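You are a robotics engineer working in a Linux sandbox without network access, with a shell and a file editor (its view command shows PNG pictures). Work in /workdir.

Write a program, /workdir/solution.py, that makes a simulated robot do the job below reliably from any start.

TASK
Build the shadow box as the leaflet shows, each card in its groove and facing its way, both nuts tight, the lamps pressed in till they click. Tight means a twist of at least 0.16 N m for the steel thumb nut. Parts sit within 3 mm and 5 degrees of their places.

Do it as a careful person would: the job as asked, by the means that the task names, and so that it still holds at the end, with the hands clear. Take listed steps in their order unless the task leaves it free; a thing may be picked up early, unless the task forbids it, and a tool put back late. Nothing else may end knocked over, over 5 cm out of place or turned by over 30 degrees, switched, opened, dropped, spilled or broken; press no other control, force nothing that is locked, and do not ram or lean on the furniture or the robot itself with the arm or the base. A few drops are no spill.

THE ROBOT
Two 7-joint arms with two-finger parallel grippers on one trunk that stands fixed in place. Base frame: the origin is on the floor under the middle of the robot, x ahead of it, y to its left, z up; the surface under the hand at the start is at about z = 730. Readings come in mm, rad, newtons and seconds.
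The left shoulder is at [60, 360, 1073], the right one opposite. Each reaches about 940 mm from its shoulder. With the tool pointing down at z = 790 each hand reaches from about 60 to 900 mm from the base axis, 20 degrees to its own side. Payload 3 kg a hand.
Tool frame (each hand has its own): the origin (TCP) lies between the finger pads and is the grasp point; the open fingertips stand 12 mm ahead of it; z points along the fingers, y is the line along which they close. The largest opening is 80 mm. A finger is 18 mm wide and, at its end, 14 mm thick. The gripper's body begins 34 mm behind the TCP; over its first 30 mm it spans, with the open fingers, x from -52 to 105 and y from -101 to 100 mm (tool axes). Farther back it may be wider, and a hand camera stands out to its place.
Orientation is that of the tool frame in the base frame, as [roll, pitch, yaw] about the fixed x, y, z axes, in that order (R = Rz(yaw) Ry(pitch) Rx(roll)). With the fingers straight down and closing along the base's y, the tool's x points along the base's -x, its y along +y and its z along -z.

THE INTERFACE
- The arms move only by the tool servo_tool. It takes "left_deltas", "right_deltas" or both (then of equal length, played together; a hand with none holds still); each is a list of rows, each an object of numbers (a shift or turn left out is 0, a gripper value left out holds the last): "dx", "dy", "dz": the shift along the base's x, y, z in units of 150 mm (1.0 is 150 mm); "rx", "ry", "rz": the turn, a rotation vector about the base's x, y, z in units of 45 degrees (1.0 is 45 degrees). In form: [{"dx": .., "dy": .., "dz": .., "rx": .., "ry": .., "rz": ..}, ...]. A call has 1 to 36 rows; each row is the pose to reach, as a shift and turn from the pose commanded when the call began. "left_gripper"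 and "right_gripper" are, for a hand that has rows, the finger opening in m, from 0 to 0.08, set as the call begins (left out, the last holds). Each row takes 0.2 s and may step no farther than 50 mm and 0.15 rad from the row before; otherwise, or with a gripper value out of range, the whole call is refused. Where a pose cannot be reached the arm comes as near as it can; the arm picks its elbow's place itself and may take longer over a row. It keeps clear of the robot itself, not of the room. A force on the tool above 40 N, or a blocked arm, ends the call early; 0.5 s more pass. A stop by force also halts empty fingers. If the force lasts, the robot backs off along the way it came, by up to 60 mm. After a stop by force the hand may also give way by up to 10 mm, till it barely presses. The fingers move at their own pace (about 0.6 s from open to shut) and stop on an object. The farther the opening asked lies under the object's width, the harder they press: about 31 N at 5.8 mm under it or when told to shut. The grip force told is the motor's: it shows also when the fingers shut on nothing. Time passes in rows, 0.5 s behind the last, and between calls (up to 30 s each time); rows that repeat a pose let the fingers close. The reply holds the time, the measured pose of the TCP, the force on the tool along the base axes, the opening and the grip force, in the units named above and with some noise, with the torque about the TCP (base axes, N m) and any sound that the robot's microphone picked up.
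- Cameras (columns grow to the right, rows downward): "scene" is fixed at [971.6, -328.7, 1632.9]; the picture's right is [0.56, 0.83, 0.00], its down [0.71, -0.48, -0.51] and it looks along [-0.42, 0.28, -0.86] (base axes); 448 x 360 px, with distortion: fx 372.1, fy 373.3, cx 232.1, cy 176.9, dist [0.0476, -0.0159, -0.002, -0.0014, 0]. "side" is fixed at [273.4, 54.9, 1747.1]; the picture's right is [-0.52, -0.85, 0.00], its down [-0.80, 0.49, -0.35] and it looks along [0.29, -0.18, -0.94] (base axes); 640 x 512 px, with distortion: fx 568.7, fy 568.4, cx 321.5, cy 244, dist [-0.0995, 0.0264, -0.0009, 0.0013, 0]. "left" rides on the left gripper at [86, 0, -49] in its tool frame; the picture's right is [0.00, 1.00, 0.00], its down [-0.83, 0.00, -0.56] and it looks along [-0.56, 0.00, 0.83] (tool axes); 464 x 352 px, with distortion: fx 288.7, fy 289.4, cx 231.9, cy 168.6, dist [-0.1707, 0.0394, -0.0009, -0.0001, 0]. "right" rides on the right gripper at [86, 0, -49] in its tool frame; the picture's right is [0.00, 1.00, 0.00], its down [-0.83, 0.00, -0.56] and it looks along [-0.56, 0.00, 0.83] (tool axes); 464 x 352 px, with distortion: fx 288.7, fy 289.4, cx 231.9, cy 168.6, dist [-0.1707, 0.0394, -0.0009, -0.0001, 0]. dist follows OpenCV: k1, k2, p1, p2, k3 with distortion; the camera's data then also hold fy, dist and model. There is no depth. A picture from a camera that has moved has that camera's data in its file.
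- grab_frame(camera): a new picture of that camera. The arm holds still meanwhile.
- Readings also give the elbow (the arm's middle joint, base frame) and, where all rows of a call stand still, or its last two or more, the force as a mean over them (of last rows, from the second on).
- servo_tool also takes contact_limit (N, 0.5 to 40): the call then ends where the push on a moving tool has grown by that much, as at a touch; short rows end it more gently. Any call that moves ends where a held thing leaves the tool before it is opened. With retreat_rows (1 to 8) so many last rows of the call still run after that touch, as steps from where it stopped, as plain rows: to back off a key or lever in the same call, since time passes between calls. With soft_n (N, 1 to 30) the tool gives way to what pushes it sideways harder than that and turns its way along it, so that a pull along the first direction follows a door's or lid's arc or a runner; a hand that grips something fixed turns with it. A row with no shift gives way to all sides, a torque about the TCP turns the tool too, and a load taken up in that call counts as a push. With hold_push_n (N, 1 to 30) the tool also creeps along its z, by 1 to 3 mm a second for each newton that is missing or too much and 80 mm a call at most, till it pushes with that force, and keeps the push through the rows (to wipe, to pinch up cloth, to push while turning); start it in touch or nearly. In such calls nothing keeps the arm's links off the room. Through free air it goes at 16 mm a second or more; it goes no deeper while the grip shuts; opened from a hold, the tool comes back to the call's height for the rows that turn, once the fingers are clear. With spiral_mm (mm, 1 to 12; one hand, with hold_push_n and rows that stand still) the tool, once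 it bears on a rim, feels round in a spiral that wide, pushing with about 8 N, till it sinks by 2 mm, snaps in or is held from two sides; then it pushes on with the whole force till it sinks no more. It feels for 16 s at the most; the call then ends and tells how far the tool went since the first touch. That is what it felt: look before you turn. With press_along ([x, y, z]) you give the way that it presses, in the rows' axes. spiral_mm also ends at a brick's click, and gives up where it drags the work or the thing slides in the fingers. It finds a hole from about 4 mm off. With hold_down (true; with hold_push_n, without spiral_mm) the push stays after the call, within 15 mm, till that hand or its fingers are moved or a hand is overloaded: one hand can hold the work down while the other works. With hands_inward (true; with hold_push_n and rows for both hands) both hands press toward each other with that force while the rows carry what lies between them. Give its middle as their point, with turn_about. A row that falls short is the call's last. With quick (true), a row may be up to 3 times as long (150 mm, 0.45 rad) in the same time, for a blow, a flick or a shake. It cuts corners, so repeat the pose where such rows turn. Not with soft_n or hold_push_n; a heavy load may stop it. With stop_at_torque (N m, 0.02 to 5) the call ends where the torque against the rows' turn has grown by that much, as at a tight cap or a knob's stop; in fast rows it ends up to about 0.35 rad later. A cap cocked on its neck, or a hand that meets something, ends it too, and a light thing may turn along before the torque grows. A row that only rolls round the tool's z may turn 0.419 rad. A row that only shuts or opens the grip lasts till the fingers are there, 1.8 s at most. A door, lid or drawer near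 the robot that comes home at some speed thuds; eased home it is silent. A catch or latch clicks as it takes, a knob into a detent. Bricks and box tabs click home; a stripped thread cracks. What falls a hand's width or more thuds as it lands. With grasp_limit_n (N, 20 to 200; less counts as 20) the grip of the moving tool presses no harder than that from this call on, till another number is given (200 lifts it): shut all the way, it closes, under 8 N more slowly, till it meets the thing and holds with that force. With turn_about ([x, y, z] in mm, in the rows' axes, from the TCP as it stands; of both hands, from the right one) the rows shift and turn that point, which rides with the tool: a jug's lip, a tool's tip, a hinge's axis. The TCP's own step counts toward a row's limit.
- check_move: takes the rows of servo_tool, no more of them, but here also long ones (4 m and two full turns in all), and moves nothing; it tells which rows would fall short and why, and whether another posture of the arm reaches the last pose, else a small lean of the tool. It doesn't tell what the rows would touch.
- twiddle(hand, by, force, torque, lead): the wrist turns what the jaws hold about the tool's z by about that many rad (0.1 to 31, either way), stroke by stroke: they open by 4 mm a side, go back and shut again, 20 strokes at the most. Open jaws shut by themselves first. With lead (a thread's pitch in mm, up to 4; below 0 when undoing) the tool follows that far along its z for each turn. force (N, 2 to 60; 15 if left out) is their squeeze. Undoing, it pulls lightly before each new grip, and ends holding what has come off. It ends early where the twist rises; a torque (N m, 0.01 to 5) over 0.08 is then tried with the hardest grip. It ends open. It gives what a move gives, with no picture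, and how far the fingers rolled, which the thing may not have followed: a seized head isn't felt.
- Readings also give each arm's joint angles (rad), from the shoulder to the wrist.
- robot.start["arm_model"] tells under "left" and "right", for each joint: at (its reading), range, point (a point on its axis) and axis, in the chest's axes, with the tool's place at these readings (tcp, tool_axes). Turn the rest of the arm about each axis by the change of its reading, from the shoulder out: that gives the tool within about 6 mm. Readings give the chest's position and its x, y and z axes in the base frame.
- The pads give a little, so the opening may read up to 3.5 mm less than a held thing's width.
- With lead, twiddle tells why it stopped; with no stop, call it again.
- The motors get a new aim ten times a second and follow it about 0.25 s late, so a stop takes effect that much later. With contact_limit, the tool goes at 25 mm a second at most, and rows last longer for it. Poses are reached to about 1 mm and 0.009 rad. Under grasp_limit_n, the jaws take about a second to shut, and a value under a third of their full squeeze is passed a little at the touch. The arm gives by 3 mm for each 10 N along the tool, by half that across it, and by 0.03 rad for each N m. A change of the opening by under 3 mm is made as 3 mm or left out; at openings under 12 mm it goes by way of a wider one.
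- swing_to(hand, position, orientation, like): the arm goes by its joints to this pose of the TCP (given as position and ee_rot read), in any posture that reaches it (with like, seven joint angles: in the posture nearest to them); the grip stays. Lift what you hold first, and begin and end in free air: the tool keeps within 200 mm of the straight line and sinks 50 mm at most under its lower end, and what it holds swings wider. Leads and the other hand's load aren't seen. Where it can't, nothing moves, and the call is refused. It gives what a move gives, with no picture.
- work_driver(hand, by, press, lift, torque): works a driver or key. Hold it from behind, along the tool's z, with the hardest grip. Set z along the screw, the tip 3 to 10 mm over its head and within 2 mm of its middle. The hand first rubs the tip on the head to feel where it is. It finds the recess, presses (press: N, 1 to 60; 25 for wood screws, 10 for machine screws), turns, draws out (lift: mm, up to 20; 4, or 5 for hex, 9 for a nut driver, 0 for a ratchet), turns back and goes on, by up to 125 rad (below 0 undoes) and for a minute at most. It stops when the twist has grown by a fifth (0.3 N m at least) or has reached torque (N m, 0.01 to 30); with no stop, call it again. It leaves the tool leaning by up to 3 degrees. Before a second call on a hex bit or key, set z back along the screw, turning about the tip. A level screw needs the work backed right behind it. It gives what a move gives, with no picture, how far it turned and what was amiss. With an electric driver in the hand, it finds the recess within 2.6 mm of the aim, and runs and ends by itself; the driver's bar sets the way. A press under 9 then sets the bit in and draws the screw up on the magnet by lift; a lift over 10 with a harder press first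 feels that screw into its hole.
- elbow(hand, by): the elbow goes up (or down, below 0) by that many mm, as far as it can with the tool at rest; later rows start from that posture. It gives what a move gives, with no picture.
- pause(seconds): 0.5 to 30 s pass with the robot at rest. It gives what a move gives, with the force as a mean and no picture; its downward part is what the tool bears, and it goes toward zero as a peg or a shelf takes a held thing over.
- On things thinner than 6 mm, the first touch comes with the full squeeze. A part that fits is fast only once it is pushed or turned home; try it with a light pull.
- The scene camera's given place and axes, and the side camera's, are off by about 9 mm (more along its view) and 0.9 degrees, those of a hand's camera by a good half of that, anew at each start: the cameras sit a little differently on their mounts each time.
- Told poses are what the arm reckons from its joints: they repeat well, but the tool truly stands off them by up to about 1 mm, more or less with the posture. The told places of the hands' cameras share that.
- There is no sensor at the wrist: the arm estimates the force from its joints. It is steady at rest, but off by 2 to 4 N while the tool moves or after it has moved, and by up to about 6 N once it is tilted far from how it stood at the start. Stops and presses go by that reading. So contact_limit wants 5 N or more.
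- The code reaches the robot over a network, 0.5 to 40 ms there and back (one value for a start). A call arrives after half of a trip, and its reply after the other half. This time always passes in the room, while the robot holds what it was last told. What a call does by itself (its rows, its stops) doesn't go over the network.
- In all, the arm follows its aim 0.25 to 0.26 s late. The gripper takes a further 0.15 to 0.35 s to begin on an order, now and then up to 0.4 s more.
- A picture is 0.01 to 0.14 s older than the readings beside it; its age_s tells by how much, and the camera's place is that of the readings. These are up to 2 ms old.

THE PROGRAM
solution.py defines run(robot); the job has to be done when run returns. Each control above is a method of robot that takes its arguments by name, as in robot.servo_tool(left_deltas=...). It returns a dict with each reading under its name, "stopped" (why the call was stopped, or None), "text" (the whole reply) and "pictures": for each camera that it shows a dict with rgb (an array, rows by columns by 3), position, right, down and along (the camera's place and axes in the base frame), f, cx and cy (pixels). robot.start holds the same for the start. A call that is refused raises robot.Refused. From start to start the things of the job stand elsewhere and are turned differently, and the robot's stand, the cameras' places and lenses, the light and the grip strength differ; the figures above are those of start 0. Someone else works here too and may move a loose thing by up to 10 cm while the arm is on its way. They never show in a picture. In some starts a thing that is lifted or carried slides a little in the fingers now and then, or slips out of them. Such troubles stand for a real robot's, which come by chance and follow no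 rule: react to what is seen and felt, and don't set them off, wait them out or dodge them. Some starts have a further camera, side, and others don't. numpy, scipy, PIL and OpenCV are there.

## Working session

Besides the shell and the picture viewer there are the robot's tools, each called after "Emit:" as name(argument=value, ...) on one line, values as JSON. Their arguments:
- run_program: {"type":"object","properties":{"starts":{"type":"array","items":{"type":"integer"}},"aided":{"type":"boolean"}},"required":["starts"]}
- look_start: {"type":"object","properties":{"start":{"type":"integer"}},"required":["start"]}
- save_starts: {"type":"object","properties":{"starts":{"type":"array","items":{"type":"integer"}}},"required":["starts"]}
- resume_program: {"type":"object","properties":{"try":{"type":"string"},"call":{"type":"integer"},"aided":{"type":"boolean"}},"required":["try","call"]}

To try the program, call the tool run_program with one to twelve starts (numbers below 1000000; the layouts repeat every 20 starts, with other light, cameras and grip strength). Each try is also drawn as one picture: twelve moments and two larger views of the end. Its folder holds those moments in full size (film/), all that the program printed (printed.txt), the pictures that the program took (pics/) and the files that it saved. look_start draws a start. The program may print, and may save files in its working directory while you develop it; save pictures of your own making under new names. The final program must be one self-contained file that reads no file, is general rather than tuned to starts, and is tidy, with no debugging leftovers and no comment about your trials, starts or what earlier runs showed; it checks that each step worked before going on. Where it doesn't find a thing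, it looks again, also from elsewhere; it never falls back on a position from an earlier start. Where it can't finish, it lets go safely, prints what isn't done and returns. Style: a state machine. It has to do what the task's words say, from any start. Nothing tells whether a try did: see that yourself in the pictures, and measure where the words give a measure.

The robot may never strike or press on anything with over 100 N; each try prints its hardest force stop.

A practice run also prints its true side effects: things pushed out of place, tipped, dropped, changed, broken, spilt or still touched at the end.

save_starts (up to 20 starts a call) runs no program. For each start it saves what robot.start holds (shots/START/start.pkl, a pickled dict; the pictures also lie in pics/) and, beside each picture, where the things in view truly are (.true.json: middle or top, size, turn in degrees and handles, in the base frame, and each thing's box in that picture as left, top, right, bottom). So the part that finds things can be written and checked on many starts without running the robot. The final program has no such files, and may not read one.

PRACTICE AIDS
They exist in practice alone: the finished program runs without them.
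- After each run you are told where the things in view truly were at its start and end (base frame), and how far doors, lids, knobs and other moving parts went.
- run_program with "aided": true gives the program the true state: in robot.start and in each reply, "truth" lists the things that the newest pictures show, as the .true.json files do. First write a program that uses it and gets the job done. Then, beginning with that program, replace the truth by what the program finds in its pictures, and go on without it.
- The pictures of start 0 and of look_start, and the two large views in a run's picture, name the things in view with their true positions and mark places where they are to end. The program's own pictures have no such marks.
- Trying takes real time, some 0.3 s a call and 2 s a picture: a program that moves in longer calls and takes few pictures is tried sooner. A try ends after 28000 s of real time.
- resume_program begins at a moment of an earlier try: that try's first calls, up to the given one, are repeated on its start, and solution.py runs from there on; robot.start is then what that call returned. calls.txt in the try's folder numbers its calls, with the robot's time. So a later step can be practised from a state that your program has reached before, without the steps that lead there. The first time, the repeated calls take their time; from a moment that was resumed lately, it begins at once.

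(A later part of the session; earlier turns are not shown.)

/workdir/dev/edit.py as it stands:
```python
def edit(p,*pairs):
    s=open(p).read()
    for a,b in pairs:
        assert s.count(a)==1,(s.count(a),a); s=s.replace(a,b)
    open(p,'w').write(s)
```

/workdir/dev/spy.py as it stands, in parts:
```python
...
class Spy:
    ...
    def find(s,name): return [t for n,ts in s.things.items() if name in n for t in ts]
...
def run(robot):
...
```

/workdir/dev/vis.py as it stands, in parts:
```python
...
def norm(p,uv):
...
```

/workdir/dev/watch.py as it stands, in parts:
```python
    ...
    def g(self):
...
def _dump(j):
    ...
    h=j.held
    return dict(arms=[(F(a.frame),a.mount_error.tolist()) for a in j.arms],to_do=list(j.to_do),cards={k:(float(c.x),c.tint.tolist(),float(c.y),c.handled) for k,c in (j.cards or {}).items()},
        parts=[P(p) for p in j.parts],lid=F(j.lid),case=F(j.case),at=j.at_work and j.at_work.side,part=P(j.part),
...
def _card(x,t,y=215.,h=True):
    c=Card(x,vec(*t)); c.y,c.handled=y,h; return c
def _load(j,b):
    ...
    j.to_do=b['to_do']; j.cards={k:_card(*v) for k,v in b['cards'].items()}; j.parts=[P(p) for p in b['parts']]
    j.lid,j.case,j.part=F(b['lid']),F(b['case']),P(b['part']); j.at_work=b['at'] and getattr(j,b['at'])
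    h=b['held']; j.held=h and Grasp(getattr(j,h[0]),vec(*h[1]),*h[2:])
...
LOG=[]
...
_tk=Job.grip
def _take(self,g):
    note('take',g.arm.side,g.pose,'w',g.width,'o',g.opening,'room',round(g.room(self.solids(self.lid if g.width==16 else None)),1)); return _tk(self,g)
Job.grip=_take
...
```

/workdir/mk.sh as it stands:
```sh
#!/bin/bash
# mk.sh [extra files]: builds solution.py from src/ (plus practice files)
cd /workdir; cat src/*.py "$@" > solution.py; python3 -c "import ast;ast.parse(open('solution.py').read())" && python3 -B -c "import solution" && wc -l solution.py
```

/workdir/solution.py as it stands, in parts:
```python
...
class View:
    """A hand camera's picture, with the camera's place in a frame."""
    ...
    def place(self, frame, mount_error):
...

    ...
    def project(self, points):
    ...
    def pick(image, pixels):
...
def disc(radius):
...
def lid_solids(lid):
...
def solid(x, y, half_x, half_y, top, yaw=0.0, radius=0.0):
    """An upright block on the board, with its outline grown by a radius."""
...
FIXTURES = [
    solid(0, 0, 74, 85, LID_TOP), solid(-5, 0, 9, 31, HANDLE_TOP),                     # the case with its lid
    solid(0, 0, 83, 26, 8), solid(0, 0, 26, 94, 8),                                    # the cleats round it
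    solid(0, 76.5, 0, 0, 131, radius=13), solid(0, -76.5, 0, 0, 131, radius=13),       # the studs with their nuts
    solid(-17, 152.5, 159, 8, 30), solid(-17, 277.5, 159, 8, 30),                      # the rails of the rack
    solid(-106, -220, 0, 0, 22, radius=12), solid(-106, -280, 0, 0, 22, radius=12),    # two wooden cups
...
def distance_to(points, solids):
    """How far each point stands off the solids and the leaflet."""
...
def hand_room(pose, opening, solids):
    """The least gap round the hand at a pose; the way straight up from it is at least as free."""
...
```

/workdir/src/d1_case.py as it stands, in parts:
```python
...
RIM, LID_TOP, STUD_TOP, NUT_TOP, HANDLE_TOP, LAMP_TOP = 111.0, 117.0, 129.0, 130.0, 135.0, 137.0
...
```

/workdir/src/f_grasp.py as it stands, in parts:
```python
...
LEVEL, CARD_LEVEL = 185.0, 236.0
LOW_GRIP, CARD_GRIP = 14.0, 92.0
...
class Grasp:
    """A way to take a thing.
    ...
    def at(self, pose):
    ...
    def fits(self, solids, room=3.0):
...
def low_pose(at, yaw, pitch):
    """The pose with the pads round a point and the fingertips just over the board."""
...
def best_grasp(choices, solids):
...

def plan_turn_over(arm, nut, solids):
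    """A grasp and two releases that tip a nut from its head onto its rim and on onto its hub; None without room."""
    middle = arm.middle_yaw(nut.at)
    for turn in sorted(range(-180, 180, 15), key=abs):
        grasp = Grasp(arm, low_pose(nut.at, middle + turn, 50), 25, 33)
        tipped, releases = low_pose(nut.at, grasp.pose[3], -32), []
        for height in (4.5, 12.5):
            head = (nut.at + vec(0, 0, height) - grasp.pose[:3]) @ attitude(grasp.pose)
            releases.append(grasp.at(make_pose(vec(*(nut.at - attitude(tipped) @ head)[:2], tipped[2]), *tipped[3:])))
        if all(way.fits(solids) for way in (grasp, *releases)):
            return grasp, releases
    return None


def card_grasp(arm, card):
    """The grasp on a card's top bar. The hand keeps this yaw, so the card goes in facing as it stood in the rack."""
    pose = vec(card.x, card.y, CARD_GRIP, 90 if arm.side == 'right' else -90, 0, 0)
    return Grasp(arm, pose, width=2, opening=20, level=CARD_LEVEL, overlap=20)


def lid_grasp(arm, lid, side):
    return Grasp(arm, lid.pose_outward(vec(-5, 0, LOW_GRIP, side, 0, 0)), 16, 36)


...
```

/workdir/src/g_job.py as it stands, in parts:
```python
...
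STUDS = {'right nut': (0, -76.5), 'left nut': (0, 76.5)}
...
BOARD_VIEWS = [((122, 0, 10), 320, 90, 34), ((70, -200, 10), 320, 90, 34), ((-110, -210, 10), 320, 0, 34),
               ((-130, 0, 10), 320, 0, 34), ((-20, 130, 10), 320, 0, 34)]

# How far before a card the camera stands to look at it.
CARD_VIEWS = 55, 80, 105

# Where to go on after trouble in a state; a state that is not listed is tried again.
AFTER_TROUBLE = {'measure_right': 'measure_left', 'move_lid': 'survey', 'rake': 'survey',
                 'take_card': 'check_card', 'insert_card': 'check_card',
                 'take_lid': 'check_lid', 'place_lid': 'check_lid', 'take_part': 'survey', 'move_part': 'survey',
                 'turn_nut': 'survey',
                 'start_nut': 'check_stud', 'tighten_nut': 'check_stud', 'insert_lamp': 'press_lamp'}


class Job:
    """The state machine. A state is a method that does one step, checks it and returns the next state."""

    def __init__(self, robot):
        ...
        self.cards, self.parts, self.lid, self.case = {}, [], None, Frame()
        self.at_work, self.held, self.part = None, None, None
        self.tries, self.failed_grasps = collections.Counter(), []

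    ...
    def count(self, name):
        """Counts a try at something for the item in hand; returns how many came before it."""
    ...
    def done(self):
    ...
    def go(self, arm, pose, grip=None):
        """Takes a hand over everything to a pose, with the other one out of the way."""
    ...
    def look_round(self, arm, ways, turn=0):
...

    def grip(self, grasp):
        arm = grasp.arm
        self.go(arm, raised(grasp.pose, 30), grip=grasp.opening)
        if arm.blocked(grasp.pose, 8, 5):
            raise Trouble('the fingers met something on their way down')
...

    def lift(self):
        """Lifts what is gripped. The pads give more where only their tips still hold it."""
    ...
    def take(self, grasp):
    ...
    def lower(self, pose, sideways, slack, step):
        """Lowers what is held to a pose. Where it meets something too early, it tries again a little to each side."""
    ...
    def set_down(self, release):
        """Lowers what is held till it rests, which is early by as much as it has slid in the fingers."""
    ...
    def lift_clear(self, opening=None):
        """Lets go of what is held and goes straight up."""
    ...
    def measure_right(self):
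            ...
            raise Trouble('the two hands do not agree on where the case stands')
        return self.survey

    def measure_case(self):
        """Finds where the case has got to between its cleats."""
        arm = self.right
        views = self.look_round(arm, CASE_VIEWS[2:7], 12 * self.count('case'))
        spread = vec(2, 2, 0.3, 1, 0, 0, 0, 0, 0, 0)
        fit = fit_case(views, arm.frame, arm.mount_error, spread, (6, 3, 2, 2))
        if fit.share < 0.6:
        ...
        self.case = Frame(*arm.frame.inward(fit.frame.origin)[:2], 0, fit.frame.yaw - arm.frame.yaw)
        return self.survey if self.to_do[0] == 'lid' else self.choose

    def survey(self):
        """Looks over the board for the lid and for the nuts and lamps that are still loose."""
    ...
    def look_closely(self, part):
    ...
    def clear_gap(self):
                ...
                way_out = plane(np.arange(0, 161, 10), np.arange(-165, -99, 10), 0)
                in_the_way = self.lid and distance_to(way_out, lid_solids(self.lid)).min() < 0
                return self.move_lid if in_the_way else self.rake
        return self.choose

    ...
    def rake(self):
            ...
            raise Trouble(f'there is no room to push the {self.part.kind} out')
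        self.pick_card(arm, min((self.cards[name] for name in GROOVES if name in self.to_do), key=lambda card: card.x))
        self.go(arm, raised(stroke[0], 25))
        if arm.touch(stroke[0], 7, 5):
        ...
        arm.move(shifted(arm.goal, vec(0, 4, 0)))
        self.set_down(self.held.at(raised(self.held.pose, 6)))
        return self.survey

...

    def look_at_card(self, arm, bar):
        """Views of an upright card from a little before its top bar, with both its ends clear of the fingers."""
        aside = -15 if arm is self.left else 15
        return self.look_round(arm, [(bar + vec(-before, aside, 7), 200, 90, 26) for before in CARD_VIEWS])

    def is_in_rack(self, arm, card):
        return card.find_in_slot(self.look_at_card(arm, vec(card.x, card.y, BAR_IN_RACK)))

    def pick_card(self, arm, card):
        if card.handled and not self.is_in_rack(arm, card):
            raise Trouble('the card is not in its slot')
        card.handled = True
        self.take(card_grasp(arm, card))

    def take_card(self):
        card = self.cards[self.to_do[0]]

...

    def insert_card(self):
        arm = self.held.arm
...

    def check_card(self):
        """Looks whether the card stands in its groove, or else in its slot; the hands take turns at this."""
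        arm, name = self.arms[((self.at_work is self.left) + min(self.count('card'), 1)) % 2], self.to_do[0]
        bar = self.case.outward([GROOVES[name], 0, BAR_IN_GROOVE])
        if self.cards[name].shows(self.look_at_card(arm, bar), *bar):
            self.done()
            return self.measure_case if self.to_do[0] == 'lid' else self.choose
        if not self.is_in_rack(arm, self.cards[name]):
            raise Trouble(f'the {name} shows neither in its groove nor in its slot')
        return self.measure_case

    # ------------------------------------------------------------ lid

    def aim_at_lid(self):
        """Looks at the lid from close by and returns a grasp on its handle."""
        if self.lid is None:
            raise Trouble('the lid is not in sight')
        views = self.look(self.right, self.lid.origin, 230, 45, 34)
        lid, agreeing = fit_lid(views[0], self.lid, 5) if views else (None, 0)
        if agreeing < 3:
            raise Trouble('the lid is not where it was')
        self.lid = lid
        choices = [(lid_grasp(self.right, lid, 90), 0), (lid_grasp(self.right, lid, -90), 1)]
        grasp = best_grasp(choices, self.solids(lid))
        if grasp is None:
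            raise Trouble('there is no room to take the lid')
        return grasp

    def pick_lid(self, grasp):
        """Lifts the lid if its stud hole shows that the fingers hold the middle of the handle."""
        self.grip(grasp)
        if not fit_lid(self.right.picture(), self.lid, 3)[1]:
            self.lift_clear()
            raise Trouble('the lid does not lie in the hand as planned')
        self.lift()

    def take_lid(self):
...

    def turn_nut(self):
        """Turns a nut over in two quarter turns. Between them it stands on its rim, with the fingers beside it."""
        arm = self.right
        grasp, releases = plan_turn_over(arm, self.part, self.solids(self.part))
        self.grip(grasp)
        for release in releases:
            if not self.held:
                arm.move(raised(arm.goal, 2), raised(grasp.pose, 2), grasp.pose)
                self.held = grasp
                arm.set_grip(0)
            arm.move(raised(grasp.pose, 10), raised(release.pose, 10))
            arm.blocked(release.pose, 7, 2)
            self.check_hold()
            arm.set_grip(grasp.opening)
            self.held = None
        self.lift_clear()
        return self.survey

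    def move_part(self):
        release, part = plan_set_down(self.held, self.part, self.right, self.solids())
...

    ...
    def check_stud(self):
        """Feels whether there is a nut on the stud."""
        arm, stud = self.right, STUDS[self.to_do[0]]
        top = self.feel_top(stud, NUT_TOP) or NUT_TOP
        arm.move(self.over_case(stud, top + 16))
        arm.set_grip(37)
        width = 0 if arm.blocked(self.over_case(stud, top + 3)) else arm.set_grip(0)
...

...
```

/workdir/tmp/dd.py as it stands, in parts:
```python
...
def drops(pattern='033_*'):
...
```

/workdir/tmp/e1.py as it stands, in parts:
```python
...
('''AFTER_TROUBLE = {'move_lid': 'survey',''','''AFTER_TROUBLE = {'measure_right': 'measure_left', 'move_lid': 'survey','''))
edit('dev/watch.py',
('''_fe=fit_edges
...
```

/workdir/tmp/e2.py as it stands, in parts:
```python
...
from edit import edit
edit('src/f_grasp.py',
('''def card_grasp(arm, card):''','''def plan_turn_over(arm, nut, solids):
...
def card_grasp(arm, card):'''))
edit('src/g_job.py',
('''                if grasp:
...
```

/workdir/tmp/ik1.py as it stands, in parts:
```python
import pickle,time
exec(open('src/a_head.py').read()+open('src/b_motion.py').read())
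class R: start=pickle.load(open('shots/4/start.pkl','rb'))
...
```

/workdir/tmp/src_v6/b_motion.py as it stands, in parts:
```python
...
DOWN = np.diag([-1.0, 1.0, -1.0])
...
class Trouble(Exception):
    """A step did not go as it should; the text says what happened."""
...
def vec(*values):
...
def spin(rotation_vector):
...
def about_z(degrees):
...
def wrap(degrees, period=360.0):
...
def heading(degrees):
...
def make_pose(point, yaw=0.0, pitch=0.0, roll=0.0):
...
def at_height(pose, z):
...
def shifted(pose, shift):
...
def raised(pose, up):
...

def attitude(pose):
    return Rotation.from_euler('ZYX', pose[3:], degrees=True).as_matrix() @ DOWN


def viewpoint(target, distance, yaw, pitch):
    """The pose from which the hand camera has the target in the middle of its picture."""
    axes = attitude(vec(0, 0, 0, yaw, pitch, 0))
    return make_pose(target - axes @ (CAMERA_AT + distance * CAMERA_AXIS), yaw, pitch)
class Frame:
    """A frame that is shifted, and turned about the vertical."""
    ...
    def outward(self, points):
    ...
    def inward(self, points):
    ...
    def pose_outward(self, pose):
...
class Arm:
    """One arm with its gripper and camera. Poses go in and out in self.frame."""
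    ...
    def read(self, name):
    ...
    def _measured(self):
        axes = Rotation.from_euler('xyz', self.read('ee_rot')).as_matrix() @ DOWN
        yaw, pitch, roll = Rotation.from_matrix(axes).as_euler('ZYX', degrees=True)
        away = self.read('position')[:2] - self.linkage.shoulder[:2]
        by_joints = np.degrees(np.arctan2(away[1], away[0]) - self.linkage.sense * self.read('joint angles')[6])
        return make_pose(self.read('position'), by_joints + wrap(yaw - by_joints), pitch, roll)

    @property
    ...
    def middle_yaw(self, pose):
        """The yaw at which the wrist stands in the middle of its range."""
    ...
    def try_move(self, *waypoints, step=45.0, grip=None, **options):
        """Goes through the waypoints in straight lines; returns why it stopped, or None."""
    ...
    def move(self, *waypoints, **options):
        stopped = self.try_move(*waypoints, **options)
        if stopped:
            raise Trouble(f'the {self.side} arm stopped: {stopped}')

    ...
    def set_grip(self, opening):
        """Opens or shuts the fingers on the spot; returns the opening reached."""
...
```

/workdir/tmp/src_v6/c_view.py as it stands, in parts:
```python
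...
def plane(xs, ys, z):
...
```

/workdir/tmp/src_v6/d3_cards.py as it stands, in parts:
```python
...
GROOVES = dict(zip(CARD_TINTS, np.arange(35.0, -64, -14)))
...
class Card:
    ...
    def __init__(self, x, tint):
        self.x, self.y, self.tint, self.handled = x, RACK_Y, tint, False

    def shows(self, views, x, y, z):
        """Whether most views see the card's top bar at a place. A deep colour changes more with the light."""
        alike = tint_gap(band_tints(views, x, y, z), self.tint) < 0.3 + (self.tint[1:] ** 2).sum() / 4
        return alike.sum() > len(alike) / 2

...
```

```bash
cd /workdir; cat > tmp/e3.py <<'E'
import sys,re; sys.path.insert(0,'dev')
from edit import edit
def cut(p,start,end,new):
    s=open(p).read(); i=s.index(start); j=s.index(end,i); open(p,'w').write(s[:i]+new+s[j:])
edit('src/b_motion.py',
('''def attitude(pose):
    return Rotation.from_euler('ZYX', pose[3:], degrees=True).as_matrix() @ DOWN
''','''def attitude(pose):
    return Rotation.from_euler('ZYX', pose[..., 3:], degrees=True).as_matrix() @ DOWN


def pose_of(point, axes):
    return make_pose(point, *Rotation.from_matrix(axes @ DOWN).as_euler('ZYX', degrees=True))
'''),
('''        axes = Rotation.from_euler('xyz', self.read('ee_rot')).as_matrix() @ DOWN
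        yaw, pitch, roll = Rotation.from_matrix(axes).as_euler('ZYX', degrees=True)
        away = self.read('position')[:2] - self.linkage.shoulder[:2]
        by_joints = np.degrees(np.arctan2(away[1], away[0]) - self.linkage.sense * self.read('joint angles')[6])
        return make_pose(self.read('position'), by_joints + wrap(yaw - by_joints), pitch, roll)
''','''        pose = pose_of(self.read('position'), Rotation.from_euler('xyz', self.read('ee_rot')).as_matrix())
        away = pose[:2] - self.linkage.shoulder[:2]
        by_joints = np.degrees(np.arctan2(away[1], away[0]) - self.linkage.sense * self.read('joint angles')[6])
        return make_pose(pose[:3], by_joints + wrap(pose[3] - by_joints), *pose[4:])
'''),
('''        stopped = self.try_move(*waypoints, **options)
        if stopped:
            raise''','''        """Goes through free air; the last waypoint is aimed at once more if the hand ends beside it."""
        stopped = self.try_move(*waypoints, **options)
        if not stopped and np.linalg.norm((self.goal - waypoints[-1])[:3]) > 1.5:
            stopped = self.try_move(waypoints[-1], **options)
        if stopped:
            raise'''))
edit('src/d3_cards.py',
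('''        self.x, self.y, self.tint, self.handled = x, RACK_Y, tint, False
''','''        self.x, self.y, self.tint = x, RACK_Y, tint
        self.depth = (tint[1:] ** 2).sum()

    def unlikeness(self, tints):
        """Below 1 for the tints that pass for the card's. A deep colour changes more with the light."""
        return tint_gap(tints, self.tint) / (0.3 + self.depth / 4)
'''),
('''        """Whether most views see the card's top bar at a place. A deep colour changes more with the light."""
        alike = tint_gap(band_tints(views, x, y, z), self.tint) < 0.3 + (self.tint[1:] ** 2).sum() / 4
''','''        """Whether most views see the card's top bar at a place."""
        alike = self.unlikeness(band_tints(views, x, y, z)) < 1
'''))
open('src/d4_fallen.py','w').write('''

# ---------------------------------------------------------------- finding a fallen card

def card_outline(poses, grow):
    """Points round a card's edge, for each pose of a hand that would hold the middle of its top bar."""
    points = [(u, 0, 42 + side * (50 + grow)) for side, count in ((-1, 14), (1, 7)) for u in np.linspace(-62, 62, count)]
    points += [(side * (68 + grow), 0, v) for side in (1, -1) for v in np.linspace(-2, 84, 7)]
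    return poses[:, None, :3] + np.array(points) @ attitude(poses).transpose(0, 2, 1)


def card_map(view, card, lookalikes):
    """High where a picture has a card's tint; a colourless card also has to stand out from its surroundings."""
    tints = tint_of(cv2.GaussianBlur(view.rgb, (0, 0), 0.8))
    around = tint_of(cv2.medianBlur(view.rgb.astype(np.uint8), 31).astype(np.float32))
    standing_out = np.tanh(16 * ((tints - around) ** 2).sum(-1) + 4 * card.depth)
    image = (np.exp(-card.unlikeness(tints) ** 4) * standing_out * view.free).astype(np.float32)
    for top in lookalikes:
        corners = top + np.array([(0, -63.5, -88), (0, -63.5, 0), (0, 63.5, 0), (0, 63.5, -88)])
        bars = np.linspace(corners[:-1], corners[1:], 6, axis=1).reshape(-1, 3)
        cv2.polylines(image, [np.round(view.project(bars)).astype(np.int32)], False, 0, 9)
    return image


def guess_card_poses(views, maps):
    """Poses whose outline runs through the places that all views mark as the card's."""
    low, cell = vec(-200, -120, 0), 4.0
    grid = low + cell * np.moveaxis(np.indices((90, 115, 56)), 0, -1)
    total, seen = 0, 0
    for view, image in zip(views, maps):
        pixels = view.project(grid)
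        free = View.pick(view.free, pixels)
        total += free * np.log(View.pick(cv2.GaussianBlur(cv2.dilate(image, disc(3)), (0, 0), 2), pixels) + 0.1)
        seen += free
    space = np.exp(total / np.maximum(seen, 1)) * (seen > 2)
    tops = np.argwhere((space == ndimage.maximum_filter(space, 2)) & (grid[..., 2] > 70))
    tops = tops[np.argsort(-space[tuple(tops.T)])[:600]]
    turns = np.array(list(itertools.product([0], [0], [0], range(50, 131, 8), range(-48, 49, 8), range(-40, 41, 10))))
    steps, padded = np.round(card_outline(turns, -4) / cell).astype(int), np.pad(space, 30)
    scores = np.array([padded[tuple((top + 30 + steps).T)].mean(0) for top in tops])
    best = np.argsort(-scores.max(1))[:60]
    return np.c_[grid[tuple(tops[best].T)], turns[scores[best].argmax(1), 3:]]


def find_fallen_card(views, card, lookalikes):
    """The pose for gripping the middle of a card's top bar, or None; it finds cards that still stand on an edge."""
    maps = [card_map(view, card, lookalikes) for view in views]
    poses, chance = guess_card_poses(views, maps), np.random.default_rng(0)
    for step, blur in ((6, 3), (4, 3), (4, 2), (3, 2), (2, 1.5), (2, 1), (1, 1), (1, 0.7), (0.5, 0.7)):
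        tries = np.r_[poses[None], poses + step * chance.normal(size=(80, *poses.shape))]
        inside, outside = (card_outline(tries.reshape(-1, 6), grow) for grow in (-4, 4))
        images = [cv2.GaussianBlur(image, (0, 0), blur) for image in maps]
        scores = np.mean([View.pick(image, view.project(inside)) - View.pick(image, view.project(outside))
                          for view, image in zip(views, images)], (0, 2)).reshape(len(tries), -1)
        poses = tries[scores.argmax(0), np.arange(len(poses))]
    return poses[scores.max(0).argmax()] if scores.max() > 0.15 else None
''')
cut('src/f_grasp.py','def plan_turn_over','def card_grasp','''def plan_turn_over(arm, nut, solids):
    """Three poses that turn a nut over, or None where there is no room for them.

    It is taken leaning far one way and let go leaning the other way, which stands it on its rim
    10 mm behind. Taken once more and let go like that, it tips onto its hub.
    """
    def grasp(at, yaw, pitch):
        return Grasp(arm, low_pose(at, yaw, pitch), 25, 33)

    yaws = arm.middle_yaw(nut.at) + vec(*sorted(range(-180, 180, 10), key=abs))
    first = best_grasp([(grasp(nut.at, yaw, 50), 0) for yaw in yaws], solids)
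    for yaw in yaws:
        release, second = grasp(nut.at + 10 * heading(yaw), yaw, -32), grasp(nut.at, yaw, 20)
        if first and release.fits(solids) and second.fits(solids):
            return first, release, second
    return None


''')
edit('src/f_grasp.py',
('''def lid_grasp(arm, lid, side):''','''def plan_rescue(arms, fallen, card, solids):
    """A grasp on a fallen card's top bar and the release that stands the card in its slot, or two Nones."""
    choices, releases = [], {}
    for arm, along, tilt in itertools.product(arms, (0, 25, -25, 45, -45), (0, 20, -20)):
        turn = spin([0, np.radians(tilt), 0]) @ about_z(180 * (arm.side == 'left'))
        grasp, release = (Grasp(arm, pose_of(pose[:3] + along * attitude(pose)[:, 0], attitude(pose) @ turn),
                                width=2, opening=16, level=CARD_LEVEL + 50, overlap=20)
                          for pose in (fallen, vec(card.x, RACK_Y, CARD_GRIP, 90, 0, 0)))
        if release.fits(solids) and hand_room(grasp.pose, 2, solids) > 0:
            choices.append((grasp, abs(along) / 15 + abs(tilt) / 10))
            releases[grasp] = release
    grasp = best_grasp(choices, solids)
    return grasp, releases.get(grasp)


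def lid_grasp(arm, lid, side):'''))
p='src/g_job.py'
cut(p,'    def turn_nut','    def move_part','''    def turn_nut(self):
        """Turns a nut over in two steps. Between them it stands on its rim, with the fingers beside it."""
        arm = self.right
        first, release, second = plan_turn_over(arm, self.part, self.solids(self.part))
        self.take(first)
        self.go(arm, raised(release.pose, 20))
        self.lower(release.pose, vec(0, 0, 0), 8, 3)
        arm.set_grip(release.opening)
        self.held = second
        arm.move(raised(release.pose, 2), raised(second.pose, 2), second.pose)
        arm.set_grip(0)
        arm.move(raised(second.pose, 5), raised(release.pose, 5))
        self.lower(release.pose, vec(0, 0, 0), 8, 3)
        self.lift_clear()
        return self.survey

''')
cut(p,'    def look_at_card','    def insert_card','''    def look_at_card(self, arm, bar):
        """Views of an upright card from a little before its top bar, with both its ends clear of the fingers."""
        aside = -15 if arm is self.left else 15
        return self.look_round(arm, [(bar + vec(-before, aside, 7), 200, 90, 26) for before in CARD_VIEWS])

    def take_card(self):
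        self.card = self.cards[self.to_do[0]]

        def fitness(grasp):
            ease = grasp.arm.ease(grasp.pose, at_height(grasp.pose, CARD_LEVEL))
            return min(ease, 0.3) + 0.1 * (grasp.arm is self.at_work)

        self.take(max((card_grasp(arm, self.card) for arm in self.arms), key=fitness))
        return self.insert_card

''')
cut(p,'    def check_card','    # ------------------------------------------------------------ lid','''    def check_card(self):
        """Looks whether the card stands in its groove; the hands take turns at this."""
        arm, name = self.arms[((self.at_work is self.left) + min(self.count('card'), 1)) % 2], self.to_do[0]
        bar = self.case.outward([GROOVES[name], 0, BAR_IN_GROOVE])
        if not self.cards[name].shows(self.look_at_card(arm, bar), *bar):
            return self.check_slot
        self.done()
        return self.measure_case if self.to_do[0] == 'lid' else self.choose

    def check_slot(self):
        """Looks whether the card that was handled last stands in its slot."""
        views = self.look_at_card(self.at_work, vec(self.card.x, self.card.y, BAR_IN_RACK))
        return self.measure_case if self.card.find_in_slot(views) else self.rescue_card

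    def rescue_card(self):
        """Takes a card that has fallen in the rack or on the case and stands it in its slot again."""
        if self.count('rescue') > 5:
            return self.finish
        others = [(card, vec(card.x, card.y, BAR_IN_RACK) if name in self.to_do
                   else self.case.outward([GROOVES[name], 0, BAR_IN_GROOVE]))
                  for name, card in self.cards.items() if card is not self.card]
        lookalikes = [bar for card, bar in others if tint_gap(card.tint, self.card.tint) < 0.6]
        fallen = find_fallen_card(self.look_round(self.at_work, FALL_VIEWS), self.card, lookalikes)
        if fallen is None:
            raise Trouble('the card is not in sight')
        solids = FIXTURES + [solid(*bar[:2], 1, 68, bar[2] + 7) for _, bar in others]
        grasp, release = plan_rescue(self.arms, fallen, self.card, solids)
        if grasp is None:
            raise Trouble('there is no room to take the fallen card')
        self.grip(grasp, -35 * attitude(grasp.pose)[:, 2])
        self.lift()
        self.set_down(release)
        self.card.y = RACK_Y
        return self.check_slot

''')
cut(p,'# Where to go on after trouble','class Job','''# Where to go on after trouble in a state; a state that is not listed is tried again.
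AFTER_TROUBLE = {'measure_right': 'measure_left', 'move_lid': 'survey', 'rake': 'check_slot',
                 'take_card': 'check_card', 'insert_card': 'check_card', 'rescue_card': 'check_card',
                 'take_lid': 'check_lid', 'place_lid': 'check_lid',
                 'take_part': 'survey', 'move_part': 'survey', 'turn_nut': 'survey',
                 'start_nut': 'check_stud', 'tighten_nut': 'check_stud', 'insert_lamp': 'press_lamp'}


''')
edit(p,
('''               ((-130, 0, 10), 320, 0, 34), ((-20, 130, 10), 320, 0, 34)]
''','''               ((-130, 0, 10), 320, 0, 34), ((-20, 130, 10), 320, 0, 34)]
FALL_VIEWS = [((x, y, 110), 320, yaw, pitch) for x, yaw, pitch in ((-20, 0, 0), (-110, 90, 30), (110, 90, 30))
              for y in (20, 190)]
'''),
('''        self.at_work, self.held, self.part = None, None, None
''','''        self.at_work, self.held, self.card, self.part = None, None, None, None
'''),
('''    def grip(self, grasp):
        arm = grasp.arm
        self.go(arm, raised(grasp.pose, 30), grip=grasp.opening)
''','''    def grip(self, grasp, coming_from=(0, 0, 30)):
        arm = grasp.arm
        self.go(arm, shifted(grasp.pose, coming_from), grip=grasp.opening)
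'''),
('''        return self.survey if self.to_do[0] == 'lid' else self.choose

    def survey''','''        return self.survey

    def survey'''),
('''                in_the_way = self.lid and distance_to(way_out, lid_solids(self.lid)).min() < 0
                return self.move_lid if in_the_way else self.rake
''','''                free = self.lid and distance_to(way_out, lid_solids(self.lid)).min() >= 0
                return self.rake if free else self.move_lid
'''),
('''        arm = self.right
        self.look_closely(self.part)
        stroke''','''        arm = self.right
        self.card = min((self.cards[name] for name in GROOVES if name in self.to_do), key=lambda card: card.x)
        self.look_closely(self.part)
        stroke'''),
('''        self.pick_card(arm, min((self.cards[name] for name in GROOVES if name in self.to_do), key=lambda card: card.x))
''','''        self.take(card_grasp(arm, self.card))
'''),
('''        self.set_down(self.held.at(raised(self.held.pose, 6)))
        return self.survey''','''        self.set_down(self.held.at(raised(self.held.pose, 6)))
        return self.check_slot'''),
('''        arm, stud = self.right, STUDS[self.to_do[0]]
        for _ in range(5):''','''        arm, stud = self.right, STUDS[self.to_do[0]]
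        if self.count('tighten') > 2:
            return self.finish
        for _ in range(5):'''))
edit('dev/watch.py',
("cards={k:(float(c.x),c.tint.tolist(),float(c.y),c.handled) for k,c in (j.cards or {}).items()},","cards={k:(float(c.x),c.tint.tolist(),float(c.y)) for k,c in (j.cards or {}).items()},card=next((k for k,c in (j.cards or {}).items() if c is j.card),None),"),
("c.y,c.handled=y,h; return c","c.y=y; return c"),
("    j.lid,j.case,j.part=","    j.card=j.cards.get(b.get('card'))\n    j.lid,j.case,j.part="),
("def _take(self,g):","def _take(self,g,*a):"),("return _tk(self,g)","return _tk(self,g,*a)"))
E
python3 tmp/e3.py && ./mk.sh && python3 dev/lint.py; awk 'length>120' solution.py
cat > tmp/v14.py <<'E'
import os; os.environ['OMP_NUM_THREADS']='1'; os.environ['OPENBLAS_NUM_THREADS']='1'
exec(open('/workdir/tmp/dd.py').read())
import time
class R: pass
r=R(); r.start=pickle.load(open('/workdir/shots/0/start.pkl','rb'))
D=drops()
for i,d in enumerate(D):
    gone=[e['name'] for e in D[:i+1] if e['run']==d['run']]
    others=[(vec(*v[1]),vec(v[0],215,93)) for k,v in d['J']['cards'].items() if k not in gone]
    t=time.time(); p=find_fallen_card(d['views'],d['card'],[b for c,b in others if tint_gap(c,d['card'].tint)<0.6])
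    if p is None: print(i,d['name'],None); continue
    c=p[:3]+42*attitude(p)[:,2]
    A=[Arm(r,'right'),Arm(r,'left')]
    for a,(f,e) in zip(A,d['J']['arms']): a.frame=Frame(*f)
    t1=time.time(); g,rel=plan_rescue(A,p,d['card'],FIXTURES+[solid(*b[:2],1,68,100) for _,b in others])
    M=[card_map(v,d['card'],[]) for v in d['views']]
    rows=[np.mean([View.pick(m,v.project(p[:3]+np.array([(u,0,z) for u in range(-54,55,4)])@attitude(p).T)[None]).mean() for v,m in zip(d['views'],M)]) for z in (-1,13,71,85)]
    print(i,d['name'],d['tilt'],p,f'err {np.linalg.norm(c-d["at"]):.1f} {t1-t:.1f}s {time.time()-t1:.1f}s',g and (g.arm.side,g.pose,rel.pose),np.round(rows,2).tolist(),flush=True)
E
python3 tmp/v14.py | sed 's/array//g;s/  */ /g;s/0000[0-9]*//g;s/9999[0-9]*//g'
```

```text
1780 solution.py
attrs not defined set()
    points = [(u, 0, 42 + side * (50 + grow)) for side, count in ((-1, 14), (1, 7)) for u in np.linspace(-62, 62, count)]
0 pane 87 [-43.9 192.7 77.9 89.7 -6.5 -49.5] err 35.1 1.8s 0.3s None [0.5, 0.21, 0.14, 0.15]
1 blue card 14 [ 68.2 158.1 120.7 90. -0.5 -13.4] err 1.1 1.9s 0.4s ('right', ([ 68.2, 158.1, 120.7, 90. , -0.5, -13.4]), ([109., 215., 92., 90., 0., 0.])) [0.66, 0.76, 0.43, 0.33]
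2 pane None
3 blue card 27 [ 71.2 209.2 107.9 84.1 20.5 -16. ] err 2.1 1.8s 0.3s ('right', ([ 66.8, 167.2, 123.7, 84.1, 20.5, -16. ]), ([109., 170., 92., 90., 0., 0.])) [0.56, 0.56, 0.38, 0.34]
4 green card 124 [ 0.6 212.9 108.2 114.4 -52.8 -23.7] err 2.2 1.7s 0.3s ('left', ([-10.6, 237.7, 144. , -65.6, 52.8, 23.7]), ([ 73., 260., 92., -90., 0., 0.])) [0.5, 0.49, 0.11, 0.31]
5 red card 25 [-105.9 221.8 107.5 92.2 14.7 18.7] err 3.2 1.8s 0.3s ('right', ([-105. , 197.6, 113.8, 92.2, 14.7, 18.7]), ([-143., 190., 92., 90., 0., 0.])) [0.33, 0.21, 0.20, 0.17]
6 green card 90 [-22.5 -6.2 65.3 90.9 -18.2 72.6] err 18.8 1.7s 0.3s None [0.79, 0.38, 0.02, 0.92]
7 red card 6 [-104.1 156.3 123. 91.4 0.1 5.4] err 2.1 1.7s 0.4s ('right', ([-104.1, 156.3, 123. , 91.4, 0.1, 5.4]), ([-143., 215., 92., 90., 0., 0.])) [0.56, 0.28, 0.34, 0.36]
8 green card 40 [-18.4 -14.8 161.9 91.8 -39. -7.8] err 2.9 2.0s 0.4s ('right', ([-18.4, -14.8, 161.9, 91.8, -39. , -7.8]), ([ 73., 215., 92., 90., 0., 0.])) [0.52, 0.15, 0.41, 0.47]
9 red card 90 [-65.7 52.8 112. 93.5 6.1 39.2] err 28.4 1.9s 0.3s None [0.66, 0.18, 0.3, 0.23]
10 grey card 38 [ -5.3 -18.8 161.4 89.6 -37.8 1.8] err 4.2 2.0s 0.4s ('right', ([ -5.3, -18.8, 161.4, 89.6, -37.8, 1.8]), ([-107., 215., 92., 90., 0., 0.])) [0.56, 0.17, 0.43, 0.49]
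11 teal card 15 [ -2.5 151.7 119.9 83.1 0.5 14.5] err 2.4 1.9s 0.4s ('right', ([ -5.5, 126.9, 120.1, 83.1, 0.5, 14.5]), ([-35., 190., 92., 90., 0., 0.])) [0.75, 0.2, 0.70, 0.66]
12 grey card 110 [ 58.9 186.1 96.6 72.6 41.2 55.8] err 75.9 2.0s 0.3s None [0.56, 0.1, 0.21, 0.37]
13 red card 45 [-44.9 -19.5 157.3 85.9 -45.7 9.9] err 2.0 2.0s 0.4s ('right', ([-44.9, -19.5, 157.3, 85.9, -45.7, 9.9]), ([-143., 215., 92., 90., 0., 0.])) [0.70, 0.14, 0.4, 0.81]
14 white card 39 [ -8.1 167.7 103.3 117.1 -4.9 40.8] err 2.8 2.0s 0.3s None [0.95, 0.18, 0.36, 0.87]
15 gold card 33 [ 20.7 -18.5 167. 88. -27.9 3.1] err 3.8 2.0s 0.4s ('right', ([ 20.7, -18.5, 167. , 88. , -27.9, 3.1]), ([ 1., 215., 92., 90., 0., 0.])) [0.64, 0.64, 0.5, 0.63]
16 grey card 32 [ -2. -15.4 170. 90.4 -31.3 3.4] err 4.6 1.8s 0.4s ('right', ([ -2. , -15.4, 170. , 90.4, -31.3, 3.4]), ([-107., 215., 92., 90., 0., 0.])) [0.58, 0.2, 0.46, 0.50]
17 teal card 35 [ 6.1 199.4 106.7 123.8 12.3 33. ] err 2.4 1.8s 0.3s None [0.93, 0.0, 1.0, 1.0]
18 teal card 147 [ -0.3 226.3 99. 79.9 -18.3 26.8] err 1.9 1.8s 0.3s ('right', ([ 7.2, 268.4, 113.1, 88.8, -0.3, 25.4]), ([-35., 260., 92., 90., 20., 0.])) [0.75, 0.77, 0.00, 0.52]
19 green card 33 [ 0.4 225.2 99.6 79.8 -18.2 27.9] err 79.6 1.8s 0.3s ('left', ([ 8. , 267.3, 113.6, -91. , 0.4, -26.4]), ([ 73., 260., 92., -90., -20., 0.])) [0.51, 0.47, 0.05, 0.5]
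20 red card 40 [-41.4 -20. 159.1 83.4 -39. 10.1] err 2.2 1.7s 0.4s ('right', ([-39.2, -0.7, 174.8, 83.4, -39. , 10.1]), ([-143., 240., 92., 90., 0., 0.])) [0.72, 0.17, 0.4, 0.75]
21 white card 14 [-38.5 153.7 125.4 81.9 2.7 16. ] err 6.2 1.7s 0.4s ('right', ([-38.5, 153.7, 125.4, 81.9, 2.7, 16. ]), ([-71., 215., 92., 90., 0., 0.])) [0.92, 0.85, 0.57, 0.66]
```

```bash
cd /workdir; python3 - <<'E'
import sys; sys.path.insert(0,'dev')
from edit import edit
edit('src/d4_fallen.py',
('''    points = [(u, 0, 42 + side * (50 + grow)) for side, count in ((-1, 14), (1, 7)) for u in np.linspace(-62, 62, count)]
    points += [(side * (68 + grow), 0, v) for side in (1, -1) for v in np.linspace(-2, 84, 7)]
''','''    points = [(u, 0, v) for v, count in ((-8 - grow, 14), (92 + grow, 7)) for u in np.linspace(-62, 62, count)]
    points += [(side * (68 + grow), 0, v) for side in (1, -1) for v in np.linspace(-2, 84, 7)]
'''),
('''    """The pose for gripping the middle of a card's top bar, or None; it finds cards that still stand on an edge."""
''','''    """The pose for gripping the middle of a card's top bar, or None.

    The card has to stand on its lower edge or on a lower corner; its scene tells which side is up.
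    """
'''),
('''    return poses[scores.max(0).argmax()] if scores.max() > 0.15 else None
''','''    pose = poses[scores.max(0).argmax()]
    rows = pose[:3] + plane(np.arange(-54, 55, 4), [13, 71], 0)[..., [0, 2, 1]] @ attitude(pose).T
    sky, ground = np.mean([View.pick(image, view.project(rows)) for view, image in zip(views, maps)], (0, 1))
    return pose if scores.max() > 0.15 and sky < 3 * ground else None
'''))
E
cat > dev/ex_drop.py <<'E'
class Stop(Exception): pass
DROPPED=[]; RNG=[]
def _truth(j,name,tag):
    t=[u for u in j.robot.find(name.split()[0]) if u['size'][1]==2]
    print(tag,name,[(j.right.frame.inward(u['centre']).round(0).tolist(),u['yaw'],u['tilt']) for u in t])
_ins=Job.insert_card
def insert_card(j):
    name=j.to_do[0]
    if name in DROPPED: return _ins(j)
    DROPPED.append(name); f=RNG[0].uniform(0,0.8); f+=0.35*(f>0.45); a=j.held.arm
    at_rim=j.case.pose_outward(vec(GROOVES[name],0,RIM+CARD_GRIP,*j.held.pose[3:])); p0=a.goal; p1=at_height(at_rim,CARD_LEVEL)
    g=min(f,1); a.move(p0+(p1-p0)*max(g-0.25,0.001))
    a.try_move(p0+(p1-p0)*min(g+0.15,1),raised(p0+(p1-p0)*min(g+0.15,1),-10*(f>1)+0.1),grip=14); j.held=None
    raise Trouble(f'DROP {name} {a.side} f={f:.2f}')
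Job.insert_card=insert_card
_ff=find_fallen_card
JOB=[]
def find_fallen_card(v,c,l):
    p=_ff(v,c,l); j=JOB[0]; name=[k for k,u in j.cards.items() if u is c][0]
    _truth(j,name,f' found {p is not None and (p[:3]+42*attitude(p)[:,2],p[3:])} true'.replace('array','')); 
    if p is None and j.tries['rescue',len(j.to_do)]>1: raise Stop
    return p
_pr=plan_rescue
def plan_rescue(*a):
    g=_pr(*a)
    if g[0] is None and JOB[0].tries['rescue',len(JOB[0].to_do)]>1: raise Stop
    return g
def _done(j):
    _truth(j,j.to_do.pop(0),'DONE')
    if len(DROPPED)>=4: raise Stop
Job.done=_done
def go(robot):
    robot.states=[]; robot.log=open('states.txt','w'); LOG.append(robot.log); j=Job(robot); JOB.append(j)
    seed=int(abs(robot.start['right_position'][0]*10+robot.start['left_position'][1]*10))+SEED; RNG.append(np.random.default_rng(seed))
    names=list(GROOVES); first=int(RNG[0].integers(0,8)); j.to_do=names[first:]+names[:first]+j.to_do[8:]
    try: j.run(j.find_case)
    except Stop: pass
    finally: pickle.dump(_dump(j),open('job.pkl','wb')); pickle.dump(robot.states,open('states.pkl','wb'))
SEED=1
E
python3 tmp/v14.py | sed 's/array//g;s/  */ /g;s/0000[0-9]*//g;s/9999[0-9]*//g' | cut -c1-70 | grep None; ./mk.sh dev/spy.py dev/watch.py dev/ex_drop.py
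```

```text
0 pane 87 [-43.9 192.7 77.9 89.7 -6.5 -49.5] err 35.1 1.9s 0.3s None [
2 pane None
4 green card None
6 green card None
9 red card 90 [-65.7 52.8 112. 93.5 6.1 39.2] err 28.4 1.7s 0.3s None 
18 teal card None
19 green card None
1942 solution.py
```

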